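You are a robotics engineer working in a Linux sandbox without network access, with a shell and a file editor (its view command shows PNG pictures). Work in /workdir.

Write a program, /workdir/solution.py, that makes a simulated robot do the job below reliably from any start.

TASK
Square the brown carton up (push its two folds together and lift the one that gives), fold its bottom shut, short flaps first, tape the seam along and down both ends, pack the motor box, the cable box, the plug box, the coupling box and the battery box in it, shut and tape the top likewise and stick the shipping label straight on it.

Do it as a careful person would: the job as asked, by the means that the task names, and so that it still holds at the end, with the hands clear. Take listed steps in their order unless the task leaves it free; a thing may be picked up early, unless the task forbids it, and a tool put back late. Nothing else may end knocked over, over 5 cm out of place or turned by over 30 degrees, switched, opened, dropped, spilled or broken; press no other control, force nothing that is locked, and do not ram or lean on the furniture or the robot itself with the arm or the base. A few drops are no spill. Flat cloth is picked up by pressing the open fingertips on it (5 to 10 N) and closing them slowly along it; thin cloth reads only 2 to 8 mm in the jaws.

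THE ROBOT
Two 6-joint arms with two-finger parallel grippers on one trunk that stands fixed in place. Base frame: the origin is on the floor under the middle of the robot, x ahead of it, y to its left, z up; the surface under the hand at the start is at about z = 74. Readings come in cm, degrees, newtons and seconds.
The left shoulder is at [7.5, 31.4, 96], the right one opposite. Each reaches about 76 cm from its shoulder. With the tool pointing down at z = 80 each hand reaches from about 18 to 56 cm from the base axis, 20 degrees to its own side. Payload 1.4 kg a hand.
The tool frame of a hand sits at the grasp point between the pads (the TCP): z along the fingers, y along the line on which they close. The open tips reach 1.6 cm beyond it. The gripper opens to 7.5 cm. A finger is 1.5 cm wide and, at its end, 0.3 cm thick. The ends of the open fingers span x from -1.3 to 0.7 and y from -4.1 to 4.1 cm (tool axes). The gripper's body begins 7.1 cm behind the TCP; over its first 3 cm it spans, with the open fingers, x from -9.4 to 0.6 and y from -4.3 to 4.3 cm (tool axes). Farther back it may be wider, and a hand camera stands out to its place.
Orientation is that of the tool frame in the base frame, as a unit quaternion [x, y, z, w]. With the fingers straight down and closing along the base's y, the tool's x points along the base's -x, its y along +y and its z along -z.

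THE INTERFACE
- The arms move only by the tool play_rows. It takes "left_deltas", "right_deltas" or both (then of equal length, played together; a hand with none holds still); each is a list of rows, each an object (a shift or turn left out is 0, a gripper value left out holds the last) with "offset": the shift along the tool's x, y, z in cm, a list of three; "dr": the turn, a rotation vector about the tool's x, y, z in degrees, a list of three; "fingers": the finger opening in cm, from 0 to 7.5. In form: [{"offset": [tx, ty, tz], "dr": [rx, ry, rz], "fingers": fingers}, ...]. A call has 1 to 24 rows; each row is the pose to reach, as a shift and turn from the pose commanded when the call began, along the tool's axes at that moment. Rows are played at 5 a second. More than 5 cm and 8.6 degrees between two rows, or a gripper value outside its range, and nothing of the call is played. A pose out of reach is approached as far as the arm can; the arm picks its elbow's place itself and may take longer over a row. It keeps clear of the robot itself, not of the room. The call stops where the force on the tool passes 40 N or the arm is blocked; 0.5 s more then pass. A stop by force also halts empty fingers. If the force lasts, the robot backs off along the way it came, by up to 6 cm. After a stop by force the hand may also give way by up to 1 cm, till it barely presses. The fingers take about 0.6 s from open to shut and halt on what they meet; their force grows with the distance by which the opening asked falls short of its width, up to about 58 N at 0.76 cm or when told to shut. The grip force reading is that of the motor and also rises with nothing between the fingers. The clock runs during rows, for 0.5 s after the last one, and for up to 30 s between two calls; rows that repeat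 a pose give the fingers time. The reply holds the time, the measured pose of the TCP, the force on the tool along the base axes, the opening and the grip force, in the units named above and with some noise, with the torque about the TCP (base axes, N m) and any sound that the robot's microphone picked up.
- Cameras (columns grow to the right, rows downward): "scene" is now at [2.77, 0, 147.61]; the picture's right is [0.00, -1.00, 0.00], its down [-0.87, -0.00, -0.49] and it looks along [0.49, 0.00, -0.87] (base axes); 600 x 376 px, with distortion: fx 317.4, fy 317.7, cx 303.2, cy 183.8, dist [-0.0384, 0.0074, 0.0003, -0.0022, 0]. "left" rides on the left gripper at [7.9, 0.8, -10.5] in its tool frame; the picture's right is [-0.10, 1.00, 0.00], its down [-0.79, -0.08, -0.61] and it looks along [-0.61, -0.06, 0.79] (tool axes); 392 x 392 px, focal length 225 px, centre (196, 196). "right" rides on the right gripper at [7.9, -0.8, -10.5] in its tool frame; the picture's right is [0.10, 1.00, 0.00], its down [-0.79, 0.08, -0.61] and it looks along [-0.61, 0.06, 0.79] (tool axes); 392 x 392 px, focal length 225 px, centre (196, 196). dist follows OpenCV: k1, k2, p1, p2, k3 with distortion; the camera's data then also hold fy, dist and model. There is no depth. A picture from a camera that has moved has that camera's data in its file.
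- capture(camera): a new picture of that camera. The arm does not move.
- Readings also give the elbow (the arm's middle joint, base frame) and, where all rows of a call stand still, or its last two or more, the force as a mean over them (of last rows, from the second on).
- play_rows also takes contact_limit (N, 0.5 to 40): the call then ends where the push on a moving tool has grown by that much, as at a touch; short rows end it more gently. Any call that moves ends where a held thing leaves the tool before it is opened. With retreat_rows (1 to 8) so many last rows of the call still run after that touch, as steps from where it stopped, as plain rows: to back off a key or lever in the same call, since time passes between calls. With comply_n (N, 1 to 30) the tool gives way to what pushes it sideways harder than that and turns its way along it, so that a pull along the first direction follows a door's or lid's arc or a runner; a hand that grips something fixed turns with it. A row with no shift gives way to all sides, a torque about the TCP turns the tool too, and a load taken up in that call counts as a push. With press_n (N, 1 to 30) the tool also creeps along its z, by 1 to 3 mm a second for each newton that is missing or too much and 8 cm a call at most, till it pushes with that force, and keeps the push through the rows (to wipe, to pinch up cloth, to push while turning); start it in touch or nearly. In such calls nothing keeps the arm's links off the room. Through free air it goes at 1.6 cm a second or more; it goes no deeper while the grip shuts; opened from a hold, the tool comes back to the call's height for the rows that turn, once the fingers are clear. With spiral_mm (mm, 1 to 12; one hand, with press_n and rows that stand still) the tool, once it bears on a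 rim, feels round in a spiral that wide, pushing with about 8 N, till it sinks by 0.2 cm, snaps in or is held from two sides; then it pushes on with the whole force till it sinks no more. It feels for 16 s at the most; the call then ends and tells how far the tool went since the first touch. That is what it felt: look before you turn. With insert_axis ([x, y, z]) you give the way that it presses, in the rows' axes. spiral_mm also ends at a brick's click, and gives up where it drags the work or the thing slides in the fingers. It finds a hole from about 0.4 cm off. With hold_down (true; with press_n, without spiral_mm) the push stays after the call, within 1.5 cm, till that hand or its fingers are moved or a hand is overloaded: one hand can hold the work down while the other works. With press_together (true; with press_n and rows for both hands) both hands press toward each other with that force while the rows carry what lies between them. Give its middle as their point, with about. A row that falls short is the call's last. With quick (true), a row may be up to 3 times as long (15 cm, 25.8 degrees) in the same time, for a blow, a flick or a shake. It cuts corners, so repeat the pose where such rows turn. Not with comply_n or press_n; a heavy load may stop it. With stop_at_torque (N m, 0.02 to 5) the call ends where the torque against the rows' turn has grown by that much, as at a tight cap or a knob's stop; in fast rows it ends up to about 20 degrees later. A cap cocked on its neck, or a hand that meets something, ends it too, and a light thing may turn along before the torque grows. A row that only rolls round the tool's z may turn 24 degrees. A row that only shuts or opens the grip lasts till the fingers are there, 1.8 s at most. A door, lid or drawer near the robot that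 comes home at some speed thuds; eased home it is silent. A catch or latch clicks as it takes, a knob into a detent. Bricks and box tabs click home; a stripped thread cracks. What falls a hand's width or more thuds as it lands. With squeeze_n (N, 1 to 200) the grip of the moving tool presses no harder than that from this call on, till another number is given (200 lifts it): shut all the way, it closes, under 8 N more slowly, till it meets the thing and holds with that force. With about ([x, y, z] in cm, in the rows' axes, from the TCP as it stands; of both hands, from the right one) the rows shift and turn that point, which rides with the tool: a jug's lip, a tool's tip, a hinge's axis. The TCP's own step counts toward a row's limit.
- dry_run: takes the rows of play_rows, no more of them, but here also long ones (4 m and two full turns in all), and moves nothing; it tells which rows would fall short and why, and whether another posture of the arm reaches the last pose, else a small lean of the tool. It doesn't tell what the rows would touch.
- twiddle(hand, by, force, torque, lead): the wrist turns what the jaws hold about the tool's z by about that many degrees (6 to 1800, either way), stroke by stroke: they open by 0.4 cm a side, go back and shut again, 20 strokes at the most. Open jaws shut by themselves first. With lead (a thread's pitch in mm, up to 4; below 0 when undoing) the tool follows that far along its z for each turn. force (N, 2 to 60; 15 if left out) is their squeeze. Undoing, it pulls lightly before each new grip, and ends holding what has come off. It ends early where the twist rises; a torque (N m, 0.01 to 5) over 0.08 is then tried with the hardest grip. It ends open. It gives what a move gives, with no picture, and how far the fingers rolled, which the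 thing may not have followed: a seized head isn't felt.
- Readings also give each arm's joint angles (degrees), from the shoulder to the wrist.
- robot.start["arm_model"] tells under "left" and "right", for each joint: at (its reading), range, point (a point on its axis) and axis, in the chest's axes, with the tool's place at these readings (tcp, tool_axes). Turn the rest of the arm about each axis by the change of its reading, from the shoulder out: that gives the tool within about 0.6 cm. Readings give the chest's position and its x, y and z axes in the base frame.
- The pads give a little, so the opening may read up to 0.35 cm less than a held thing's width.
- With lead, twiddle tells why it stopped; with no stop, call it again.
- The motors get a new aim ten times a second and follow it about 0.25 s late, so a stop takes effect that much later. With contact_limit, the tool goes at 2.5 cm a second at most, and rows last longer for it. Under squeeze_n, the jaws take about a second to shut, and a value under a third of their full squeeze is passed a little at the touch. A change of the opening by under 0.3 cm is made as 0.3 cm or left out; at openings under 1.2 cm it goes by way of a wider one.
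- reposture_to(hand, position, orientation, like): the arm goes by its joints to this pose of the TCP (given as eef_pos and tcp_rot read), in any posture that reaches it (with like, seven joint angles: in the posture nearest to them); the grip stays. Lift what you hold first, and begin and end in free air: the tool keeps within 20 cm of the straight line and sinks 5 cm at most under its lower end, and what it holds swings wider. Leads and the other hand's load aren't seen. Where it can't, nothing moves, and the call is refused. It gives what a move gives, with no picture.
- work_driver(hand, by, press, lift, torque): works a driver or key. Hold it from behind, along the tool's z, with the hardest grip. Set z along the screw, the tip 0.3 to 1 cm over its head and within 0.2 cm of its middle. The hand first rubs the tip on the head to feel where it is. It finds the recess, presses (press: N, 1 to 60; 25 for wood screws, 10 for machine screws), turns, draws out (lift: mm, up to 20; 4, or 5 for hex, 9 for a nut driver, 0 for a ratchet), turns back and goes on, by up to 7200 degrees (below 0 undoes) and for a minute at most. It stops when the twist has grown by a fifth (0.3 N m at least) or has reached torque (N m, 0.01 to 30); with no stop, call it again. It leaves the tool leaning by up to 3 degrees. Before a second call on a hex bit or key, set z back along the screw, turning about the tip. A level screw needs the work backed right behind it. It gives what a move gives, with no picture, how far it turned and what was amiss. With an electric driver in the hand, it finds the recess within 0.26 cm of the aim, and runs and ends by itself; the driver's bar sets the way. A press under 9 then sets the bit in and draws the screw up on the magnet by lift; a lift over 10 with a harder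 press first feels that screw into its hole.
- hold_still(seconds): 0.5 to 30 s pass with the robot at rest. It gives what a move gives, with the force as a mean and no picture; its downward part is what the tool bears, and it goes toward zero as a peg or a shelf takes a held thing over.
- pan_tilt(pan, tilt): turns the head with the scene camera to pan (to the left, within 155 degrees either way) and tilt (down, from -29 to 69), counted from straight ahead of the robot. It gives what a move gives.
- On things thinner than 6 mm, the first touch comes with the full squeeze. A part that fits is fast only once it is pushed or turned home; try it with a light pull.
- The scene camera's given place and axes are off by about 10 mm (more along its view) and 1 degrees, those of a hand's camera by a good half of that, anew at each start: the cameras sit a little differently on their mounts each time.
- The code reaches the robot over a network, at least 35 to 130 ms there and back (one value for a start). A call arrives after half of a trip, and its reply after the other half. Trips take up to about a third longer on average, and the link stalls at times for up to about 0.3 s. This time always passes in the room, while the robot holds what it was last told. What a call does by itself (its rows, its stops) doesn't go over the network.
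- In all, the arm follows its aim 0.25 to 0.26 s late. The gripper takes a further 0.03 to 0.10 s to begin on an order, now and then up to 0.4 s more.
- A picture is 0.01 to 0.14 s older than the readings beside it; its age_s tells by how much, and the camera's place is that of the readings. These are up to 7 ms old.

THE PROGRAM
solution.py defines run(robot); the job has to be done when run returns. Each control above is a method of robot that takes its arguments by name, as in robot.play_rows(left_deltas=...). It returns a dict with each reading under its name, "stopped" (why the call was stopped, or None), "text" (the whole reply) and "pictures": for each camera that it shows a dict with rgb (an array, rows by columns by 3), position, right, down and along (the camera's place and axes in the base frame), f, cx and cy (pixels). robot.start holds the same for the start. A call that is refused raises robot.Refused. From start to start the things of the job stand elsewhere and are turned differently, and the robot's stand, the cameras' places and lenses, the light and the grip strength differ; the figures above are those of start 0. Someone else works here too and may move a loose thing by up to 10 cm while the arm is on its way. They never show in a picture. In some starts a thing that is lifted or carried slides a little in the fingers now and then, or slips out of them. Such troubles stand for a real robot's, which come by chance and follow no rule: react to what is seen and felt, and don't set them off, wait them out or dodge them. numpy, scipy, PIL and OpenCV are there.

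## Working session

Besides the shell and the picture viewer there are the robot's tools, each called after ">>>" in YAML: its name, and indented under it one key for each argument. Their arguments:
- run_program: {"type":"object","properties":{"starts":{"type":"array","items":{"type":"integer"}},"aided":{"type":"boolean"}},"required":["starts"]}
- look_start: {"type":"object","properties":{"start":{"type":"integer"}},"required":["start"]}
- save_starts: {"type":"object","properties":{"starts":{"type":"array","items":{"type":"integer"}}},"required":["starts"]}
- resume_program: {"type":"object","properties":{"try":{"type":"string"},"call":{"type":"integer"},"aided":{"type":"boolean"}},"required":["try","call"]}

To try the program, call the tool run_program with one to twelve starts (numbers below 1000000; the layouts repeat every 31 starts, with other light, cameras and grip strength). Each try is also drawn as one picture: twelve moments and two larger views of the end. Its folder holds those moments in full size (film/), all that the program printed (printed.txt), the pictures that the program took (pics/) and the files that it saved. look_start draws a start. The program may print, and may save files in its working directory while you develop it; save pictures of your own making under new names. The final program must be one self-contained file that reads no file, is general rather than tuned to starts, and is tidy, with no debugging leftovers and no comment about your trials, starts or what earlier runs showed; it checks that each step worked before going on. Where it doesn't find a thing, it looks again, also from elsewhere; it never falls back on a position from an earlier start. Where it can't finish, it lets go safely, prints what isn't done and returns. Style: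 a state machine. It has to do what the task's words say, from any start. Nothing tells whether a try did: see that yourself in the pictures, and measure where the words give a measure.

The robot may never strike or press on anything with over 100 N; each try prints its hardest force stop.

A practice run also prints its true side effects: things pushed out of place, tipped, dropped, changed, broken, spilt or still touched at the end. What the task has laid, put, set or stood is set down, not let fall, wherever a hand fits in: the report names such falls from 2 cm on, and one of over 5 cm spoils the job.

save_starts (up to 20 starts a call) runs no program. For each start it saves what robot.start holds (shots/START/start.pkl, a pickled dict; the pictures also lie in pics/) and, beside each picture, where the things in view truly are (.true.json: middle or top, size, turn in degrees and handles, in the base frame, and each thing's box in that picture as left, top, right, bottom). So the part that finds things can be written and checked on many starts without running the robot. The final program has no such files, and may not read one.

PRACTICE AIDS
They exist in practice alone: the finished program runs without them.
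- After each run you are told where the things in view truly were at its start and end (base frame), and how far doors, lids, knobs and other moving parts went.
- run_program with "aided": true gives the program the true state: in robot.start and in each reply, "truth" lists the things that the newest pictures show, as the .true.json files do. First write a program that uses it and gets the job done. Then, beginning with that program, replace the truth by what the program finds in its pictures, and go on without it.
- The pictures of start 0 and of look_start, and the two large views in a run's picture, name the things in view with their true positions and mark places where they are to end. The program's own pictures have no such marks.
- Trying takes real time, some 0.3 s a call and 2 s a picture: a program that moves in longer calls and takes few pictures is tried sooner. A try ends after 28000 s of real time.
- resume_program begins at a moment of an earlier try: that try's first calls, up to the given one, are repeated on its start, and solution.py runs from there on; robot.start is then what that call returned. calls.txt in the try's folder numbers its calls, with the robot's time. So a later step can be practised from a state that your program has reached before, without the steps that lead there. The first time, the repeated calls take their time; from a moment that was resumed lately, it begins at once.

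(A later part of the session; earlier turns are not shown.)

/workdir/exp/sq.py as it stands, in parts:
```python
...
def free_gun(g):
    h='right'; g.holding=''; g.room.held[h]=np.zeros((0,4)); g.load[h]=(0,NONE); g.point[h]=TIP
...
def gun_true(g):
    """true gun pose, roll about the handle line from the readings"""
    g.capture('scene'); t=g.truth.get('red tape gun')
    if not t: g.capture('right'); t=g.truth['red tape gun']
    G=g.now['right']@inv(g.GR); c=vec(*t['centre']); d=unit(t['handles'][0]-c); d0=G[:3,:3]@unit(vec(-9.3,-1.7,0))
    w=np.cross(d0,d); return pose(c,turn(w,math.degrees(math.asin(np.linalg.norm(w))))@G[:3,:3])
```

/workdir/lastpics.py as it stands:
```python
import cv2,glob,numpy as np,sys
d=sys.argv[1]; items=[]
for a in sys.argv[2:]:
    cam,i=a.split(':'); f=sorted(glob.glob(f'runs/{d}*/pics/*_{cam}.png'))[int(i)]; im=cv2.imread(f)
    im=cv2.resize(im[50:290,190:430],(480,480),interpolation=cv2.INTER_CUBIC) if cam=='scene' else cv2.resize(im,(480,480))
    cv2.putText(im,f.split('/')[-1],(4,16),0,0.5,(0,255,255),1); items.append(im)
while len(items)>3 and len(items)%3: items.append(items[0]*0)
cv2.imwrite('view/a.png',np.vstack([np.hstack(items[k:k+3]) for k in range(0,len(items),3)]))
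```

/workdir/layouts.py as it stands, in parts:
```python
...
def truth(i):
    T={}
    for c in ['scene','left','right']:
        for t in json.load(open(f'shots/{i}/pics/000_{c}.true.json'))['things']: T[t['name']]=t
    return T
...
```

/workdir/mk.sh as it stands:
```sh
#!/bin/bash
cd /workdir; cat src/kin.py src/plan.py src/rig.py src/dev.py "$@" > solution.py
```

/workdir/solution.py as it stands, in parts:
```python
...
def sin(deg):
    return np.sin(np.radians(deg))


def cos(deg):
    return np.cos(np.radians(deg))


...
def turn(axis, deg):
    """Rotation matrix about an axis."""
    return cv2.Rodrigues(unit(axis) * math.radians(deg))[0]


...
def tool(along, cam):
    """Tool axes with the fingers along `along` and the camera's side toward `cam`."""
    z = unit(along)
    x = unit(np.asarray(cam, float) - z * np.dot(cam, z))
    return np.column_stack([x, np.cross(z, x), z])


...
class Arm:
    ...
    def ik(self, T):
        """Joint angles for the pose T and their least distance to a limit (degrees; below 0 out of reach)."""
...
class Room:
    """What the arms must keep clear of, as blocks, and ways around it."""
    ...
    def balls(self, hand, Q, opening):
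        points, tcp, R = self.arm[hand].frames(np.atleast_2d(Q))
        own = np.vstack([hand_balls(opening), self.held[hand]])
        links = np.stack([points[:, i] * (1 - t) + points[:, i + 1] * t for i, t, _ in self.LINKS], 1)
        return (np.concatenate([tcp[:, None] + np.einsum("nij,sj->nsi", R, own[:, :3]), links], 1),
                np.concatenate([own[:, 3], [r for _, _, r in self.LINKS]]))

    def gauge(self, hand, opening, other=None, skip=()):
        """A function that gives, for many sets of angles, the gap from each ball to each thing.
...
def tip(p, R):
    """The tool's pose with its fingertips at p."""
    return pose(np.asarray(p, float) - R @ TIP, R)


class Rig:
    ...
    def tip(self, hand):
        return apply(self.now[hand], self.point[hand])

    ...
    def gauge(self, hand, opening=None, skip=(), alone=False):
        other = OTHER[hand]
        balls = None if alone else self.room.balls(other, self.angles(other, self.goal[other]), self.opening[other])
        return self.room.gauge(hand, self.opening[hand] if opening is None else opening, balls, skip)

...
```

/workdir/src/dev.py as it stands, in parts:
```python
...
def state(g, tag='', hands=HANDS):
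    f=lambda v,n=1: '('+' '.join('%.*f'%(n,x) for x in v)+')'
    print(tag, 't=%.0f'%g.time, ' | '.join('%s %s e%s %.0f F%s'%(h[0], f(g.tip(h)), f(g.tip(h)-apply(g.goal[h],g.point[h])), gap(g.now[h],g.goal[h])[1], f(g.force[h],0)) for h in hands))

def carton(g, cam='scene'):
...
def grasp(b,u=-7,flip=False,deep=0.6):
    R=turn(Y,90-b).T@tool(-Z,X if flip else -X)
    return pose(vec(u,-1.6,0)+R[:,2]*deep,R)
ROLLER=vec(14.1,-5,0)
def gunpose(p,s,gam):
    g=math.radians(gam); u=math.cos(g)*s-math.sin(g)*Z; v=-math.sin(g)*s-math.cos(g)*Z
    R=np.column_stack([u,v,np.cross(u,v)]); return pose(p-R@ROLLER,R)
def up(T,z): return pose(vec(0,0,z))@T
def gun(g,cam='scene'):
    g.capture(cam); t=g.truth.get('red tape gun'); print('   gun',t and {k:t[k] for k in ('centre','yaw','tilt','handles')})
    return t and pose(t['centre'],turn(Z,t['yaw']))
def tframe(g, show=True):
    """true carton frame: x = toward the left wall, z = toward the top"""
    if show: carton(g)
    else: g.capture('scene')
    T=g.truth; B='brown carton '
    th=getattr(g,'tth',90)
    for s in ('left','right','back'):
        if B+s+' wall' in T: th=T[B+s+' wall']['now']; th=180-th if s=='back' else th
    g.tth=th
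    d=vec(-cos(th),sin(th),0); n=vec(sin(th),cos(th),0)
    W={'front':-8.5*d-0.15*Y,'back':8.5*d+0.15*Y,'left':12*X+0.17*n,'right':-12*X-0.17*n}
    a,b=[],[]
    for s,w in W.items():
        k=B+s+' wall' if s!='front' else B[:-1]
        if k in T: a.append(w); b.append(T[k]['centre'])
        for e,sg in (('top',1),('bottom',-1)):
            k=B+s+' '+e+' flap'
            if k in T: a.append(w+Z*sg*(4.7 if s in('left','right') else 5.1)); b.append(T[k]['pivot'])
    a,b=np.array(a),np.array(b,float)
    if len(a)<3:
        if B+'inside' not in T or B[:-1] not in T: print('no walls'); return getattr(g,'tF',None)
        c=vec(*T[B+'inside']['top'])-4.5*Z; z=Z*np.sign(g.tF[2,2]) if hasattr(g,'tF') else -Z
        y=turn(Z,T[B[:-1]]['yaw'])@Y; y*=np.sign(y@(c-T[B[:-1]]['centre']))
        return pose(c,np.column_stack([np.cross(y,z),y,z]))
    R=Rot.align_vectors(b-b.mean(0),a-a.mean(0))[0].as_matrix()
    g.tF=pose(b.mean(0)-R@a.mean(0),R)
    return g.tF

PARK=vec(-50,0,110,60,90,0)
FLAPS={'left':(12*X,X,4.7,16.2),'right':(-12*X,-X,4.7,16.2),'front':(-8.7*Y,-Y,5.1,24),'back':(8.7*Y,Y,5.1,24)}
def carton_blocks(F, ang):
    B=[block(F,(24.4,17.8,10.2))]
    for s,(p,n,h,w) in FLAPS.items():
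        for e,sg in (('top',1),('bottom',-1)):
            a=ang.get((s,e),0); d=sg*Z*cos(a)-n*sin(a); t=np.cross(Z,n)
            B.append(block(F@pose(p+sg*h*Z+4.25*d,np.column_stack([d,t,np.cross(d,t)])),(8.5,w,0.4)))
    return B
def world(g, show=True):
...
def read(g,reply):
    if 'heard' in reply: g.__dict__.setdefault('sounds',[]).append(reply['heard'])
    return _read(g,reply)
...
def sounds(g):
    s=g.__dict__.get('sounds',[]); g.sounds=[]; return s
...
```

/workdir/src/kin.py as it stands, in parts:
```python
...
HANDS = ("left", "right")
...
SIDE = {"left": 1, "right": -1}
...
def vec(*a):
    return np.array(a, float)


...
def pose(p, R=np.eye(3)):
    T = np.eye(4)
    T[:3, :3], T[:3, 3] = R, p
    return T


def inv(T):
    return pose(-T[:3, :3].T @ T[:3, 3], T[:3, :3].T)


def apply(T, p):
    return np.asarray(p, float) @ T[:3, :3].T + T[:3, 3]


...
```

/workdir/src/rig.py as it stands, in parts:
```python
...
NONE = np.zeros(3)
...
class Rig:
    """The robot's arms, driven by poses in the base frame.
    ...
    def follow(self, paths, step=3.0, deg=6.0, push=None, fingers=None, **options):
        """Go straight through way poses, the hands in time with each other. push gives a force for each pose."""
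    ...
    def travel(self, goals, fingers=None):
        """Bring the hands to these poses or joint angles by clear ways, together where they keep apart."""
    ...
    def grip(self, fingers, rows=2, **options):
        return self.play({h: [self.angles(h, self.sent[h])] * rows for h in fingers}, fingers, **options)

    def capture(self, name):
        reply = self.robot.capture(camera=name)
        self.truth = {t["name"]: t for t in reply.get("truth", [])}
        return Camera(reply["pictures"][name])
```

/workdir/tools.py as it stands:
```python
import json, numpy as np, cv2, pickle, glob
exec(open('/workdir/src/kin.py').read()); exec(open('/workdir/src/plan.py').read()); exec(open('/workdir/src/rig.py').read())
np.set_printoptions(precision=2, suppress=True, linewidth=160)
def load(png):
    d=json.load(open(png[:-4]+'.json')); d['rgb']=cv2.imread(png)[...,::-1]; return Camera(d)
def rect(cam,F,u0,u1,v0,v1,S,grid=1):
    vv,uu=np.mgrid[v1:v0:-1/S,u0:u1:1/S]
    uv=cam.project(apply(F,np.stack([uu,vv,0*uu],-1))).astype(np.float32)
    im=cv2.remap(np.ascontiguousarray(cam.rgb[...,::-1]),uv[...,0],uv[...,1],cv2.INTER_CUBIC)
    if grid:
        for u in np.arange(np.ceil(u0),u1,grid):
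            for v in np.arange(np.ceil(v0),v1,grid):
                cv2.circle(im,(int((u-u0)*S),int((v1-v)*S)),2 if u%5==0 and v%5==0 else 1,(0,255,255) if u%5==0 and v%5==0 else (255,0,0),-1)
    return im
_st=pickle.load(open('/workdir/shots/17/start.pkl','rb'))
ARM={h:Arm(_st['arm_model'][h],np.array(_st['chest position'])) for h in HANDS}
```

View /workdir/view/a.png

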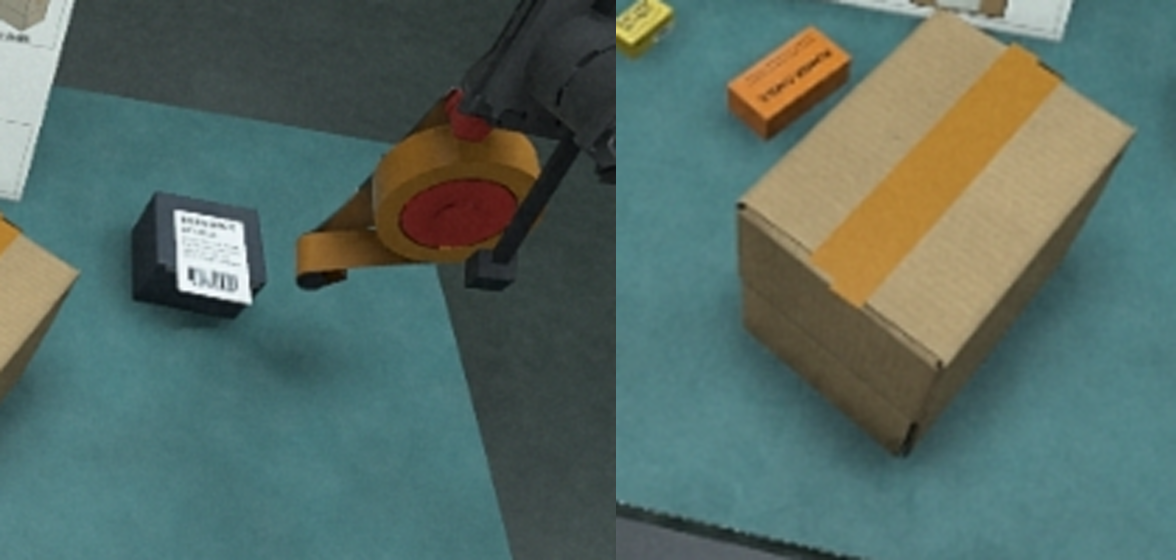

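```bash
cd /workdir; cat > exp/e20.py <<'EOF'
def run(robot):
    g = Rig(robot); h='right'
    F=world(g); c=F[:3,3]; s=-F[:3,0]*np.sign(F[0,0]); n=np.cross(s,Z)
    top=vec(c[0],c[1],92.9); S=pose(top,np.column_stack([s,np.cross(Z,s),Z]))
    g.room.things['carton']=carton_blocks(F,{(k,'bottom'):90 for k in FLAPS})
    G=lambda ds,dn,dz,gam: gunpose(top+s*ds+n*dn+Z*dz,s,gam)@g.GR
    def go(*steps):
        g.follow({h:[G(*x[:4]) for x in steps]},step=1,deg=3,push={h:[Z*x[4] for x in steps]}); hd=sounds(g)
        T=inv(S)@gun_true(g)
        print(steps[-1],'true',apply(T,ROLLER),'%.0f'%math.degrees(math.atan2(-T[2,0],T[0,0])),hd)
    go((-2,0,1.25,100,-7))
    g.follow({'left':[up(g.goal['left'],5)]},push={'left':NONE}); g.travel({'left':PARK}); carton(g)
    go((-2,0,1.25,60,-7)); go((1,0,1.25,60,-7)); go((4,0,1.25,60,-7)); g.capture('scene')
    go((4,0,1.25,73,-7)); go((6,0,1.25,73,-7)); go((8,0,1.25,73,-7))
    go((8,0,1.25,86,-7)); go((10,0,1.25,86,-7)); go((12,0,1.25,86,-7))
    go((12,0,2.5,90,0)); go((12,0,4,90,0)); go((12,0,6,90,0))
    g.travel({h:vec(-10,10,90,10,90,0)}); carton(g); print(sounds(g))
EOF
./mk.sh exp/sq.py exp/e20.py
```

```text
(no output)
```

>>> resume_program:
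  try: "runs/037_start48"
  call: 110
  aided: true

```text
start 48: the program ran to its end; ended at 192 s after 33 calls; force stops 0; side effects: pk gun is still touched; pk gun does not stay where it was left; picture: runs/044_start48/film.png
truly, at the start (base frame, cm): brown carton middle [39.0, 8.5, 74.2], turned -90.0 degrees; motor box middle [26.4, 36.3, 76.1], turned -177.0 degrees; brown carton inside top [34.5, 8.5, 82.8], turned -90.0 degrees; cable box middle [61.4, 12.4, 75.8], turned 146.0 degrees; plug box middle [38.8, 33.5, 75.6], turned -85.0 degrees; coupling box middle [60.5, 40.1, 76.0], turned -95.0 degrees; battery box middle [65.4, 28.4, 75.3], turned -27.0 degrees; shipping label middle [64.5, -33.0, 81.5], turned -90.0 degrees; brown carton back bottom flap middle [29.6, -8.5, 75.2], turned to 0.0 degrees (shut 90.0, open 0.0); brown carton front bottom flap middle [29.6, 8.5, 74.2], turned to 0.0 degrees (shut 90.0, open 0.0); brown carton left bottom flap middle [30.0, 12.0, 74.9], turned to 0.0 degrees (shut 90.0, open 0.0); brown carton back wall middle [39.0, -8.5, 75.2], turned to 178.0 degrees (shut 90.0, open 0.0); brown carton left wall middle [39.0, 12.0, 74.9], turned to 2.0 degrees (shut 90.0, open 0.0); brown carton left top flap middle [48.0, 12.0, 74.9], turned to 0.0 degrees (shut 90.0, open 0.0); brown carton back top flap middle [48.4, -8.5, 75.2], turned to 0.0 degrees (shut 90.0, open 0.0); brown carton front top flap middle [48.4, 8.5, 74.2], turned to 0.0 degrees (shut 90.0, open 0.0)
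truly, at the end (base frame, cm): brown carton middle [37.2, -7.3, 87.6], turned -35.0 degrees; motor box middle [26.4, 36.3, 76.1], turned -177.0 degrees; brown carton inside top [42.2, -0.2, 92.1], turned -35.0 degrees; cable box middle [61.4, 12.4, 75.8], turned 146.0 degrees; plug box middle [38.8, 33.5, 75.6], turned -85.0 degrees; coupling box middle [60.5, 40.1, 76.0], turned -95.0 degrees; battery box middle [65.4, 28.4, 75.3], turned -27.0 degrees; shipping label middle [64.5, -33.0, 81.5], turned -90.0 degrees; red tape gun middle [56.1, -41.0, 106.9], turned -117.0 degrees; label feeder middle [67.1, -33.0, 77.7], turned -90.0 degrees; brown carton right wall middle [52.4, -7.4, 87.6], turned to 87.7 degrees (shut 90.0, open 0.0); brown carton right bottom flap middle [49.0, -4.8, 92.2], turned to 91.3 degrees (shut 90.0, open 0.0); brown carton front bottom flap middle [39.7, -3.8, 92.7], turned to 90.3 degrees (shut 90.0, open 0.0)
truly, parts that move: brown carton back bottom flap turns from 90 (shut) to 0 (open) degrees: 0 at the start, 0 to 90.3 on the way, 90.2 at the end; brown carton front bottom flap turns from 90 (shut) to 0 (open) degrees: 0 at the start, 0 to 90.3 on the way, 90.3 at the end; brown carton left bottom flap turns from 90 (shut) to 0 (open) degrees: 0 at the start, 0 to 92.5 on the way, 92.5 at the end; brown carton back wall turns from 90 (shut) to 0 (open) degrees: 178 at the start, 92.3 to 178 on the way, 92.3 at the end; brown carton left wall turns from 90 (shut) to 0 (open) degrees: 2 at the start, 2 to 87.7 on the way, 87.7 at the end; brown carton left top flap turns from 90 (shut) to 0 (open) degrees: 0 at the start, 0 to 0 on the way, -0 at the end; brown carton back top flap turns from 90 (shut) to 0 (open) degrees: 0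 at the start, 0 to 0 on the way, 0 at the end; brown carton front top flap turns from 90 (shut) to 0 (open) degrees: 0 at the start, 0 to 6.9 on the way, 1.1 at the end
     front [37.1, -8.1, 87.6] yaw -34.0 tilt 90; in [42.0, -0.9, 92.1] -34.0; bw=92 lw=88 rw=88 bbf=90 fbf=90 lbf=92 ftf=7 ltf=-0
(-2, 0, 1.25, 100, -7) true [-2.13 -0.46  1.14] 100 ['rip']
     front [37.0, -7.6, 87.6] yaw -35.0 tilt 90; in [42.0, -0.5, 92.1] -35.0; bw=92 lw=88 rw=88 bbf=90 fbf=90 lbf=92 ftf=3
(-2, 0, 1.25, 60, -7) true [-2.72 -0.92  1.24] 63 []
(1, 0, 1.25, 60, -7) true [ 0.3  -0.54  1.2 ] 62 ['rip']
(4, 0, 1.25, 60, -7) true [ 3.13 -0.58  1.17] 62 ['rip']
(4, 0, 1.25, 73, -7) true [ 3.64 -0.67  1.16] 74 []
(6, 0, 1.25, 73, -7) true [ 4.94 -0.76  1.16] 75 ['rip']
(8, 0, 1.25, 73, -7) true [ 6.93 -0.46  1.22] 75 ['rip']
(8, 0, 1.25, 86, -7) true [ 7.52 -0.62  1.2 ] 87 []
(10, 0, 1.25, 86, -7) true [ 9.26 -0.63  1.22] 88 ['rip']
(12, 0, 1.25, 86, -7) true [11.15 -0.56  1.22] 88 ['rip']
(12, 0, 2.5, 90, 0) true [11.81 -0.41  2.11] 91 []
(12, 0, 4, 90, 0) true [11.58 -0.94  4.2 ] 91 []
(12, 0, 6, 90, 0) true [11.72 -1.14  6.33] 91 []
     front [37.2, -7.3, 87.6] yaw -35.0 tilt 90; in [42.2, -0.2, 92.1] -35.0; rw=88 fbf=90 rbf=91
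['snap']
```

```bash
cd /workdir; sed -n '/^def run/,$p' runs/038_start48/solution.py; cat > s6.py <<'EOF'
exec(open('tools.py').read()); exec(open('src/dev.py').read())
s=-turn(Z,-34)@X; n=np.cross(s,Z); top=vec(42.4,-0.3,92.9); GR=grasp(75,-5.5,True,1.2)
room=Room(ARM); room.things.pop('trunk')
GUNBALLS=np.array([(3,0.75,0,6.2),(9.5,-2.5,0,3.2),(13.7,-4.3,0,3.3),(-4,-1.6,0,2),(-8,-1.6,0,1.6),(-11,-1.6,0,1.6),(-14.3,-1.6,0,1.6)])
room.held['right']=np.column_stack([apply(inv(GR),GUNBALLS[:,:3]),GUNBALLS[:,3]])
for ds in (0,3,5):
 for az in (-90,-70,-110):
  for lean in (45,55):
    d=vec(cos(az),sin(az),0); T=tip(top+s*ds,tool(d*sin(lean)-Z*cos(lean),-d)); q,m=ARM['left'].ik(T)
    print(ds,az,lean,round(m),[round(room.gauge('left',0,room.balls('right',ARM['right'].ik(gunpose(top+s*a+Z*b,s,c)@GR)[0],2.2))(q)[...,-1].min(),1) for a,b,c in ((11,1.25,148),(13.5,-1,150),(13.5,-6,150))])
EOF
python3 s6.py
```

```text
def run(robot):
    g = Rig(robot); h='right'
    F=world(g); c=F[:3,3]; s=-F[:3,0]*np.sign(F[0,0]); n=np.cross(s,Z)
    top=vec(c[0],c[1],92.9); S=pose(top,np.column_stack([s,np.cross(Z,s),Z]))
    G=lambda ds,dz,gam: gunpose(top+s*ds+Z*dz,s,gam)@g.GR
    def go(*steps):
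        g.follow({h:[G(*x[:3]) for x in steps]},step=1,deg=3,push={h:[s*x[3]+Z*x[4] for x in steps]}); hd=g.reply.get('heard')
        print(steps[-1],'roller',apply(inv(S),g.tip(h)),'true',apply(inv(S)@gun_true(g),ROLLER),'F',g.force[h]@S[:3,:3],hd)
    T=g.goal['left']; g.follow({'left':[T,pose(4*Z+3*s)@T,pose(6*Z+10*s)@T]},step=1,push={'left':NONE}); carton(g)
    g.room.things['carton']=carton_blocks(F,{(k,'bottom'):90 for k in FLAPS})
    g.travel({'left':PARK}); g.capture('scene')
    go((4,1.25,105,0.5,-8)); go((10,1.25,112,0,-8)); carton(g)
    L=lambda z: tip(top-7*s+5*n+Z*z,tool(vec(0,-sin(55),-cos(55)),-Z))
    g.travel({'left':L(4)},{'left':0}); g.follow({'left':[L(0.2),L(0)]},step=1,push={'left':[NONE,-10*Z]}); g.capture('left')
    go((12.3,1.25,120,0,-5),(13.3,0.6,125,0,-3),(13.5,-1,132,-1,-2)); go((13.5,-4,140,-3,-2)); go((13.5,-7.5,140,-3,-2)); carton(g); g.capture('left')
    for gam in (130,120,110,100): go((13.7,-7.5,gam,0,-2))
    carton(g)
0 -90 45 48 [np.float64(0.7), np.float64(0.6), np.float64(0.9)]
0 -90 55 41 [np.float64(1.6), np.float64(1.2), np.float64(1.5)]
0 -70 45 62 [np.float64(0.8), np.float64(1.2), np.float64(1.7)]
0 -70 55 56 [np.float64(-1.0), np.float64(1.8), np.float64(2.4)]
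0 -110 45 20 [np.float64(0.4), np.float64(0.8), np.float64(-0.0)]
0 -110 55 23 [np.float64(1.2), np.float64(1.4), np.float64(0.5)]
3 -90 45 50 [np.float64(1.4), np.float64(1.3), np.float64(1.7)]
3 -90 55 40 [np.float64(1.3), np.float64(1.8), np.float64(2.3)]
3 -70 45 62 [np.float64(-1.1), np.float64(1.8), np.float64(1.2)]
3 -70 55 55 [np.float64(-2.0), np.float64(0.3), np.float64(1.4)]
3 -110 45 24 [np.float64(0.4), np.float64(0.7), np.float64(0.5)]
3 -110 55 27 [np.float64(1.1), np.float64(1.3), np.float64(0.9)]
5 -90 45 50 [np.float64(0.1), np.float64(1.7), np.float64(2.3)]
5 -90 55 40 [np.float64(-0.4), np.float64(2.0), np.float64(2.1)]
5 -70 45 61 [np.float64(-2.3), np.float64(0.2), np.float64(0.3)]
5 -70 55 50 [np.float64(-2.7), np.float64(-0.6), np.float64(-0.2)]
5 -110 45 26 [np.float64(0.9), np.float64(0.9), np.float64(1.0)]
5 -110 55 28 [np.float64(0.9), np.float64(1.3), np.float64(1.3)]
```

```bash
cd /workdir; cat > exp/e21.py <<'EOF'
def run(robot):
    g = Rig(robot); h='right'
    F=world(g); c=F[:3,3]; s=-F[:3,0]*np.sign(F[0,0]); n=np.cross(s,Z)
    top=vec(c[0],c[1],92.9); S=pose(top,np.column_stack([s,np.cross(Z,s),Z]))
    G=lambda ds,dz,gam: gunpose(top+s*ds+Z*dz,s,gam)@g.GR
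    def go(*steps):
        g.follow({h:[G(*x[:3]) for x in steps]},step=1,deg=3,push={h:[s*x[3]+Z*x[4] for x in steps]}); hd=sounds(g)
        T=inv(S)@gun_true(g); t=g.truth.get('brown carton inside')
        print(steps[-1],'roller',apply(inv(S),g.tip(h)),'true',apply(T,ROLLER),'%.0f'%math.degrees(math.atan2(-T[2,0],T[0,0])),hd,t and (t['top'],t['yaw']))
    go((11,1.25,148,0,-6))
    L=lambda ds,dn,z: tip(top+ds*s+dn*n+Z*z,tool(vec(0,-sin(55),-cos(55)),-Z))
    g.follow({'left':[L(-7,5,1.5),L(0,1,1.5),L(0,1,0.2),L(0,1,0)]},step=1,push={'left':[NONE,NONE,NONE,-14*Z]}); state(g)
    go((12.3,1.25,150,0,-5)); go((13.3,0.6,150,-1,-3),(13.5,-1.5,150,-2,-1))
    for f in (4,6,8,10): go((13.5,-1.8,150,-f,0))
    go((13.5,-3.5,150,-9,-1)); go((13.5,-5.5,150,-9,-1)); carton(g)
    go((13.5,-5.5,150,0,0))
    for a in ((15,-5.5,150,0,0),(17,-5.5,145,0,0),(19,-5.5,140,0,0),(21,-5.5,130,0,0)): go(a)
    g.follow({'left':[up(g.goal['left'],5)]},push={'left':NONE})
    g.room.things['carton']=carton_blocks(F,{(k,'bottom'):90 for k in FLAPS})
    g.travel({'left':PARK}); g.travel({h:vec(-10,10,90,10,90,0)}); print(sounds(g)); g.capture('scene')
EOF
./mk.sh exp/sq.py exp/e21.py
```

```text
(no output)
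```

>>> resume_program:
  try: "runs/038_start48"
  call: 123
  aided: true

```text
start 48: the program ran to its end; ended at 224 s after 37 calls; force stops 0; side effects: pk gun is still touched; picture: runs/045_start48/film.png
truly, at the start (base frame, cm): brown carton middle [39.0, 8.5, 74.2], turned -90.0 degrees; motor box middle [26.4, 36.3, 76.1], turned -177.0 degrees; brown carton inside top [34.5, 8.5, 82.8], turned -90.0 degrees; cable box middle [61.4, 12.4, 75.8], turned 146.0 degrees; plug box middle [38.8, 33.5, 75.6], turned -85.0 degrees; coupling box middle [60.5, 40.1, 76.0], turned -95.0 degrees; battery box middle [65.4, 28.4, 75.3], turned -27.0 degrees; shipping label middle [64.5, -33.0, 81.5], turned -90.0 degrees; brown carton back bottom flap middle [29.6, -8.5, 75.2], turned to 0.0 degrees (shut 90.0, open 0.0); brown carton front bottom flap middle [29.6, 8.5, 74.2], turned to 0.0 degrees (shut 90.0, open 0.0); brown carton left bottom flap middle [30.0, 12.0, 74.9], turned to 0.0 degrees (shut 90.0, open 0.0); brown carton back wall middle [39.0, -8.5, 75.2], turned to 178.0 degrees (shut 90.0, open 0.0); brown carton left wall middle [39.0, 12.0, 74.9], turned to 2.0 degrees (shut 90.0, open 0.0); brown carton left top flap middle [48.0, 12.0, 74.9], turned to 0.0 degrees (shut 90.0, open 0.0); brown carton back top flap middle [48.4, -8.5, 75.2], turned to 0.0 degrees (shut 90.0, open 0.0); brown carton front top flap middle [48.4, 8.5, 74.2], turned to 0.0 degrees (shut 90.0, open 0.0)
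truly, at the end (base frame, cm): brown carton middle [38.5, -8.2, 87.6], turned -32.0 degrees; motor box middle [26.4, 36.3, 76.1], turned -177.0 degrees; brown carton inside top [43.1, -0.9, 92.1], turned -32.0 degrees; cable box middle [61.4, 12.4, 75.8], turned 146.0 degrees; plug box middle [38.8, 33.5, 75.6], turned -85.0 degrees; coupling box middle [60.5, 40.1, 76.0], turned -95.0 degrees; battery box middle [65.4, 28.4, 75.3], turned -27.0 degrees; shipping label middle [64.5, -33.0, 81.5], turned -90.0 degrees; red tape gun middle [56.3, -41.1, 106.5], turned -107.0 degrees; label feeder middle [67.1, -33.0, 77.7], turned -90.0 degrees; brown carton right bottom flap middle [50.1, -5.1, 92.2], turned to 91.3 degrees (shut 90.0, open 0.0); brown carton front bottom flap middle [40.8, -4.5, 92.7], turned to 90.3 degrees (shut 90.0, open 0.0)
truly, parts that move: brown carton back bottom flap turns from 90 (shut) to 0 (open) degrees: 0 at the start, 0 to 90.3 on the way, 90.3 at the end; brown carton front bottom flap turns from 90 (shut) to 0 (open) degrees: 0 at the start, 0 to 90.3 on the way, 90.3 at the end; brown carton left bottom flap turns from 90 (shut) to 0 (open) degrees: 0 at the start, 0 to 92.5 on the way, 92.4 at the end; brown carton back wall turns from 90 (shut) to 0 (open) degrees: 178 at the start, 92.3 to 178 on the way, 92.3 at the end; brown carton left wall turns from 90 (shut) to 0 (open) degrees: 2 at the start, 2 to 87.7 on the way, 87.7 at the end; brown carton left top flap turns from 90 (shut) to 0 (open) degrees: 0 at the start, 0 to 0 on the way, -0 at the end; brown carton back top flap turns from 90 (shut) to 0 (open) degrees: 0 at the start, 0 to 0 on the way, 0 at the end; brown carton front top flap turns from 90 (shut) to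 0 (open) degrees: 0 at the start, 0 to 2 on the way, 0.9 at the end
     front [37.6, -7.4, 87.6] yaw -34.0 tilt 90; in [42.4, -0.3, 92.1] -34.0; bw=92 lw=88 bbf=90 fbf=90 lbf=92 ftf=2 ltf=-0
(11, 1.25, 148, 0, -6) roller [10.56  0.18  0.88] true [10.66 -0.37  1.2 ] 149 ['rip'] ([42.5, -0.1, 92.1], -34.0)
 t=194 l (44.2 0.4 93.2) e(0.9 -0.0 0.3) 2 F(0 0 16) | r (33.8 5.3 93.8) e(0.3 -0.4 -0.4) 1 F(0 -0 3)
(12.3, 1.25, 150, 0, -5) roller [11.86  0.16  0.91] true [11.95 -0.45  1.24] 151 [] ([42.5, -0.1, 92.1], -34.0)
(13.5, -1.5, 150, -2, -1) roller [13.2   0.18 -1.9 ] true [13.58 -0.62 -1.8 ] 150 [] ([42.5, -0.1, 92.1], -34.0)
(13.5, -1.8, 150, -4, 0) roller [13.    0.2  -1.87] true [13.54 -0.45 -1.71] 150 [] ([42.5, -0.1, 92.1], -34.0)
(13.5, -1.8, 150, -6, 0) roller [12.86  0.25 -1.84] true [13.54 -0.47 -1.71] 150 ['rip'] ([42.5, -0.1, 92.1], -34.0)
(13.5, -1.8, 150, -8, 0) roller [12.73  0.27 -1.78] true [13.54 -0.45 -1.71] 150 [] ([42.5, -0.1, 92.1], -34.0)
(13.5, -1.8, 150, -10, 0) roller [12.07  0.79 -1.42] true [12.77  0.17 -1.38] 151 [] ([43.0, -0.8, 92.1], -33.0)
(13.5, -3.5, 150, -9, -1) roller [11.78  1.09 -2.82] true [12.69  0.38 -2.96] 151 ['rip'] ([43.1, -0.9, 92.1], -32.0)
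(13.5, -5.5, 150, -9, -1) roller [11.79  1.1  -4.88] true [12.63  0.44 -4.96] 151 ['rip'] ([43.1, -0.9, 92.1], -32.0)
     front [38.5, -8.2, 87.6] yaw -32.0 tilt 90; in [43.1, -0.9, 92.1] -32.0; bw=92 lw=88 bbf=90 fbf=90 lbf=92 rbf=91 ltf=-0
(13.5, -5.5, 150, 0, 0) roller [12.61  0.7  -5.03] true [12.88  0.08 -4.98] 151 [] ([43.1, -0.9, 92.1], -32.0)
(15, -5.5, 150, 0, 0) roller [14.75 -0.23 -5.11] true [14.92 -0.75 -5.08] 150 [] ([43.1, -0.9, 92.1], -32.0)
(17, -5.5, 145, 0, 0) roller [16.9  -0.45 -5.17] true [17.16 -0.89 -5.4 ] 145 [] ([43.1, -0.9, 92.1], -32.0)
(19, -5.5, 140, 0, 0) roller [19.   -0.64 -5.47] true [19.34 -1.07 -5.72] 140 [] ([43.1, -0.9, 92.1], -32.0)
(21, -5.5, 130, 0, 0) roller [21.12 -0.4  -5.42] true [21.93 -0.95 -5.84] 130 ['snap'] ([43.1, -0.9, 92.1], -32.0)
[]
```

```bash
cd /workdir; python3 lastpics.py 045 scene:-1 scene:-3
```

```text
(no output)
```

View /workdir/view/a.png

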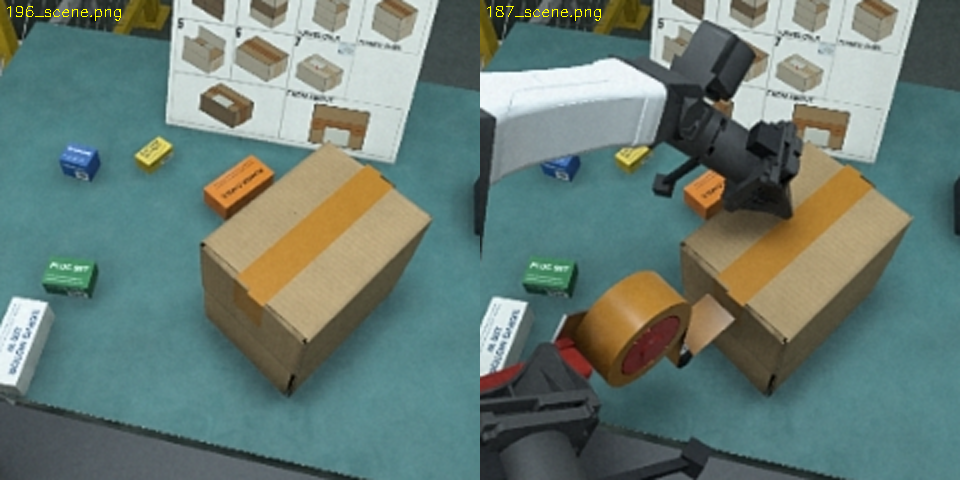

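```bash
cd /workdir; tail -4 runs/045_start48/calls.txt; cat >> exp/sq.py <<'EOF'
def score(g,h,Ts,opening=0,skip=('carton',)):
    r=[g.arm[h].ik(T) for T in Ts]; Q=np.array([q for q,_ in r]); m=min(m for _,m in r)
    c=g.gauge(h,opening,skip,alone=True)(Q).min()
    return min(m,25)+4*min(c,2.5), round(m), round(c,1)
def put_gun(g):
    h='right'; T=pose(vec(38,-40,76.9),turn(Z,55))@g.GR
    g.travel({h:up(T,8)}); g.follow({h:[up(T,0.2)]},step=1.2); free_gun(g); g.grip({h:5.5},3); g.follow({h:[T@pose((0,0,-8))]}); gun(g)
def hang2(g,a,half,p0,p1,top,spin=40,squeeze=6,lean=38):
    f=np.cross(a,Z)
    def P(h,p,ang,gap=0):
        s=SIDE[h]; return tip(p+a*s*(half+gap),turn(a,ang)@tool(f*cos(lean)-s*a*sin(lean),-Z))
    hi=vec(*p1[:2],top); s0={}
    for h in HANDS:
        sc,s0[h]=max((score(g,h,[P(h,p0+3*Z,k,3),P(h,p0,k),P(h,hi,k),P(h,hi,k+spin),P(h,p1,k+spin),P(h,p1,k+spin,4)],skip=('carton','table','trunk')),k) for k in range(0,120,5)); print(h,sc,s0[h])
    def tilt(tag):
        F=tframe(g,False); print(tag,'up',F[:3,2],'x',F[:3,0],'c',F[:3,3],'grip',apply(inv(F),g.tip('left')),apply(inv(F),g.tip('right')))
    g.travel({h:P(h,p0+3*Z,s0[h],3) for h in HANDS},{h:0 for h in HANDS})
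    g.follow({h:[P(h,p0,s0[h],1.5),P(h,p0,s0[h]),P(h,p0,s0[h])] for h in HANDS},step=1,push={h:[NONE,NONE,-SIDE[h]*squeeze*a] for h in HANDS}); tilt('hold')
    for t in (0.33,0.66,1):
        g.follow({h:[P(h,p0+(hi-p0)*t,s0[h])] for h in HANDS},step=1,deg=5); tilt(t)
    g.follow({h:[P(h,hi,s0[h]+spin)] for h in HANDS},step=1,deg=5); tilt('spun')
    g.follow({h:[P(h,p1+0.3*Z,s0[h]+spin)] for h in HANDS},step=0.7); tilt('down')
    g.follow({h:[P(h,p1,s0[h]+spin,0.3),P(h,p1,s0[h]+spin,4)] for h in HANDS},step=1,push={h:NONE for h in HANDS}); tilt('free')
EOF
cat > exp/e22.py <<'EOF'
def run(robot):
    g = Rig(robot); h='right'
    F=world(g); put_gun(g); F=world(g); c=F[:3,3]
    a=F[:3,1]*np.sign(F[1,1]); f=np.cross(a,Z)
    p0=c-2.5*f-4.2*Z
    hang2(g,a,8.9,p0,vec(*(c+2.5*f)[:2],74+5.5+4.2),93)
    g.travel({'left':PARK,'right':PARK}); world(g)
EOF
./mk.sh exp/sq.py exp/e22.py
```

```text
157 216.5 s play_rows
158 222.9 s play_rows
159 224.3 s play_rows
160 224.4 s capture
```

>>> resume_program:
  try: "runs/045_start48"
  call: 159
  aided: true

```text
start 48: the program ran to its end; ended at 259 s after 25 calls; force stops 0; side effects: none; picture: runs/046_start48/film.png
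truly, at the start (base frame, cm): brown carton middle [39.0, 8.5, 74.2], turned -90.0 degrees; motor box middle [26.4, 36.3, 76.1], turned -177.0 degrees; brown carton inside top [34.5, 8.5, 82.8], turned -90.0 degrees; cable box middle [61.4, 12.4, 75.8], turned 146.0 degrees; plug box middle [38.8, 33.5, 75.6], turned -85.0 degrees; coupling box middle [60.5, 40.1, 76.0], turned -95.0 degrees; battery box middle [65.4, 28.4, 75.3], turned -27.0 degrees; shipping label middle [64.5, -33.0, 81.5], turned -90.0 degrees; brown carton back bottom flap middle [29.6, -8.5, 75.2], turned to 0.0 degrees (shut 90.0, open 0.0); brown carton front bottom flap middle [29.6, 8.5, 74.2], turned to 0.0 degrees (shut 90.0, open 0.0); brown carton left bottom flap middle [30.0, 12.0, 74.9], turned to 0.0 degrees (shut 90.0, open 0.0); brown carton back wall middle [39.0, -8.5, 75.2], turned to 178.0 degrees (shut 90.0, open 0.0); brown carton left wall middle [39.0, 12.0, 74.9], turned to 2.0 degrees (shut 90.0, open 0.0); brown carton left top flap middle [48.0, 12.0, 74.9], turned to 0.0 degrees (shut 90.0, open 0.0); brown carton back top flap middle [48.4, -8.5, 75.2], turned to 0.0 degrees (shut 90.0, open 0.0); brown carton front top flap middle [48.4, 8.5, 74.2], turned to 0.0 degrees (shut 90.0, open 0.0)
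truly, at the end (base frame, cm): brown carton middle [47.7, 28.4, 92.8], turned 20.0 degrees; motor box middle [26.4, 36.3, 76.1], turned -177.0 degrees; cable box middle [61.4, 12.4, 75.8], turned 146.0 degrees; plug box middle [38.7, 33.6, 75.6], turned -85.0 degrees; shipping label middle [64.5, -33.0, 81.5], turned -90.0 degrees; red tape gun middle [37.9, -39.5, 76.9], turned 55.0 degrees; brown carton front bottom flap middle [46.5, 32.7, 87.8], turned to 90.3 degrees (shut 90.0, open 0.0); brown carton left wall middle [37.5, 23.5, 83.4], turned to 87.7 degrees (shut 90.0, open 0.0); brown carton back bottom flap middle [48.0, 31.9, 79.2], turned to 90.3 degrees (shut 90.0, open 0.0); brown carton left top flap middle [40.5, 15.1, 84.7], turned to 0.9 degrees (shut 90.0, open 0.0); brown carton back wall middle [50.1, 26.8, 75.6], turned to 92.3 degrees (shut 90.0, open 0.0); brown carton front top flap middle [50.7, 19.7, 94.1], turned to -0.1 degrees (shut 90.0, open 0.0)
truly, parts that move: brown carton back bottom flap turns from 90 (shut) to 0 (open) degrees: 0 at the start, 0 to 90.3 on the way, 90.3 at the end; brown carton front bottom flap turns from 90 (shut) to 0 (open) degrees: 0 at the start, 0 to 90.3 on the way, 90.3 at the end; brown carton left bottom flap turns from 90 (shut) to 0 (open) degrees: 0 at the start, 0 to 92.5 on the way, 90.3 at the end; brown carton back wall turns from 90 (shut) to 0 (open) degrees: 178 at the start, 92.3 to 178 on the way, 92.3 at the end; brown carton left wall turns from 90 (shut) to 0 (open) degrees: 2 at the start, 2 to 87.7 on the way, 87.7 at the end; brown carton left top flap turns from 90 (shut) to 0 (open) degrees: 0 at the start, 0 to 0.9 on the way, 0.9 at the end; brown carton back top flap turns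 from 90 (shut) to 0 (open) degrees: 0 at the start, 0 to 0 on the way, 0 at the end; brown carton front top flap turns from 90 (shut) to 0 (open) degrees: 0 at the start, -5.4 to 2 on the way, -0.1 at the end
     front [38.5, -8.2, 87.6] yaw -32.0 tilt 90; in [43.1, -0.9, 92.1] -32.0; fbf=90 rbf=91
   gun {'centre': [37.9, -39.5, 76.9], 'yaw': 55.0, 'tilt': 0, 'handles': [[33.9, -48.1, 76.9]]}
     front [38.5, -8.2, 87.6] yaw -32.0 tilt 90; in [43.1, -0.9, 92.1] -32.0; fbf=90 ftf=1
solution.py:554: UserWarning: Optimal rotation is not uniquely or poorly defined for the given sets of vectors.
  R=Rot.align_vectors(b-b.mean(0),a-a.mean(0))[0].as_matrix()
left (35.0, 26, np.float64(12.2)) 55
right (35.0, 27, np.float64(8.7)) 55
hold up [-0. -0. -1.] x [-0.86  0.52  0.  ] c [45.14 -1.83 87.62] grip [12.46  4.07  3.06] [ 4.76 -8.97  3.5 ]
0.33 up [-0. -0. -1.] x [-0.82  0.57  0.  ] c [46.85 -1.5  87.62] grip [12.54  1.59 -0.76] [ 4.78 -8.99 -0.72]
0.66 up [-0. -0. -1.] x [-0.79  0.61  0.  ] c [48.25 -1.61 87.62] grip [12.56  1.26 -3.83] [ 4.48 -9.04 -3.75]
1 up [-0. -0. -1.] x [-0.79  0.61  0.  ] c [48.6  -1.66 87.62] grip [11.52  2.08 -7.07] [ 3.45 -8.15 -7.08]
spun up [-0. -0. -1.] x [-0.79  0.61  0.  ] c [48.6  -1.66 87.62] grip [10.92  2.54 -6.47] [ 2.67 -7.81 -6.16]
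down up [ 0. -0. -1.] x [-0.79  0.61 -0.  ] c [49.03 -1.09 87.62] grip [10.02  0.88 -5.12] [ 3.35 -7.45 -4.98]
free up [ 0.03 -0.04 -1.  ] x [-0.79  0.62 -0.05] c [49.38  0.49 88.  ] grip [10.51  2.03 -5.09] [ -1.17 -13.18   0.78]
     front [47.7, 28.4, 92.8] yaw 20.0 tilt 171; bw=92 lw=88 bbf=90 fbf=90 ftf=-0 ltf=1
```

```bash
cd /workdir; sed -i 's/    if len(a)<3:/    if len(a)<3 or np.linalg.svd(a-a.mean(0))[1][1]<1:/' src/dev.py; ./mk.sh exp/sq.py exp/e22.py
```

```text
(no output)
```

>>> resume_program:
  try: "runs/045_start48"
  call: 159
  aided: true

```text
start 48: the program ran to its end; ended at 259 s after 24 calls; force stops 0; side effects: none; picture: runs/047_start48/film.png
truly, at the start (base frame, cm): brown carton middle [39.0, 8.5, 74.2], turned -90.0 degrees; motor box middle [26.4, 36.3, 76.1], turned -177.0 degrees; brown carton inside top [34.5, 8.5, 82.8], turned -90.0 degrees; cable box middle [61.4, 12.4, 75.8], turned 146.0 degrees; plug box middle [38.8, 33.5, 75.6], turned -85.0 degrees; coupling box middle [60.5, 40.1, 76.0], turned -95.0 degrees; battery box middle [65.4, 28.4, 75.3], turned -27.0 degrees; shipping label middle [64.5, -33.0, 81.5], turned -90.0 degrees; brown carton back bottom flap middle [29.6, -8.5, 75.2], turned to 0.0 degrees (shut 90.0, open 0.0); brown carton front bottom flap middle [29.6, 8.5, 74.2], turned to 0.0 degrees (shut 90.0, open 0.0); brown carton left bottom flap middle [30.0, 12.0, 74.9], turned to 0.0 degrees (shut 90.0, open 0.0); brown carton back wall middle [39.0, -8.5, 75.2], turned to 178.0 degrees (shut 90.0, open 0.0); brown carton left wall middle [39.0, 12.0, 74.9], turned to 2.0 degrees (shut 90.0, open 0.0); brown carton left top flap middle [48.0, 12.0, 74.9],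 turned to 0.0 degrees (shut 90.0, open 0.0); brown carton back top flap middle [48.4, -8.5, 75.2], turned to 0.0 degrees (shut 90.0, open 0.0); brown carton front top flap middle [48.4, 8.5, 74.2], turned to 0.0 degrees (shut 90.0, open 0.0)
truly, at the end (base frame, cm): brown carton middle [39.2, -8.9, 79.2], turned 151.0 degrees; motor box middle [26.4, 36.3, 76.1], turned -177.0 degrees; brown carton inside top [43.4, -1.3, 74.8], turned 151.0 degrees; cable box middle [61.4, 12.4, 75.8], turned 146.0 degrees; plug box middle [38.8, 33.5, 75.6], turned -85.0 degrees; coupling box middle [60.5, 40.1, 76.0], turned -95.0 degrees; battery box middle [65.4, 28.4, 75.3], turned -27.0 degrees; shipping label middle [64.5, -33.0, 81.5], turned -90.0 degrees; red tape gun middle [37.9, -39.6, 76.9], turned 55.0 degrees
truly, parts that move: brown carton back bottom flap turns from 90 (shut) to 0 (open) degrees: 0 at the start, 0 to 90.3 on the way, 90.2 at the end; brown carton front bottom flap turns from 90 (shut) to 0 (open) degrees: 0 at the start, 0 to 90.3 on the way, 90.2 at the end; brown carton left bottom flap turns from 90 (shut) to 0 (open) degrees: 0 at the start, 0 to 92.4 on the way, 90 at the end; brown carton back wall turns from 90 (shut) to 0 (open) degrees: 178 at the start, 92.3 to 178 on the way, 92.3 at the end; brown carton left wall turns from 90 (shut) to 0 (open) degrees: 2 at the start, 2 to 87.7 on the way, 87.7 at the end; brown carton left top flap turns from 90 (shut) to 0 (open) degrees: 0 at the start, 0 to 0 on the way, 0 at the end; brown carton back top flap turns from 90 (shut) to 0 (open) degrees: 0 at the start, 0 to 0.6 on the way, 0.6 at the end; brown carton front top flap turns from 90 (shut) to 0 (open) degrees: 0 at the start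, 0 to 0.9 on the way, 0.9 at the end
     front [38.5, -8.2, 87.6] yaw -32.0 tilt 90; in [43.1, -0.9, 92.1] -32.0; fbf=90 rbf=91
   gun {'centre': [37.9, -39.6, 76.9], 'yaw': 55.0, 'tilt': 0, 'handles': [[34.0, -48.3, 76.9]]}
     front [38.5, -8.2, 87.6] yaw -32.0 tilt 90; in [43.1, -0.9, 92.1] -32.0; fbf=90 ftf=1
left (35.0, 26, np.float64(5.5)) 20
right (35.0, 35, np.float64(3.2)) 85
hold up [-0. -0. -1.] x [-0.85  0.53  0.  ] c [43.39 -1.05 87.62] grip [3.11 8.68 4.2 ] [ 2.5  -8.62  4.02]
0.33 up [-0.18  0.09 -0.98] x [-0.83  0.52  0.2 ] c [45.51 -2.06 89.97] grip [3.   8.64 4.15] [ 2.44 -8.6   3.96]
0.66 up [-0.43  0.25 -0.87] x [-0.73  0.47  0.49] c [47.57 -3.52 91.93] grip [2.92 8.68 4.11] [ 2.41 -8.61  4.01]
1 up [0.   0.03 1.  ] x [ 0.87 -0.49  0.01] c [43.05 -1.02 88.96] grip [2.72 8.74 3.83] [ 2.42 -8.62  3.87]
spun up [-0.38  0.2   0.9 ] x [ 0.77 -0.48  0.43] c [45.38 -2.21 87.39] grip [2.98 8.61 5.23] [ 2.22 -8.64  4.53]
down up [-0. -0.  1.] x [ 0.88 -0.48  0.  ] c [43.11 -1.11 79.23] grip [2.63 8.63 5.11] [ 2.06 -8.65  4.63]
free up [-0. -0.  1.] x [ 0.88 -0.48  0.  ] c [43.11 -1.14 79.23] grip [ 3.16 12.9   4.85] [  1.5  -12.77   4.19]
     front [39.2, -8.9, 79.2] yaw 151.0 tilt 90; in [43.4, -1.3, 74.8] 151.0;
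```

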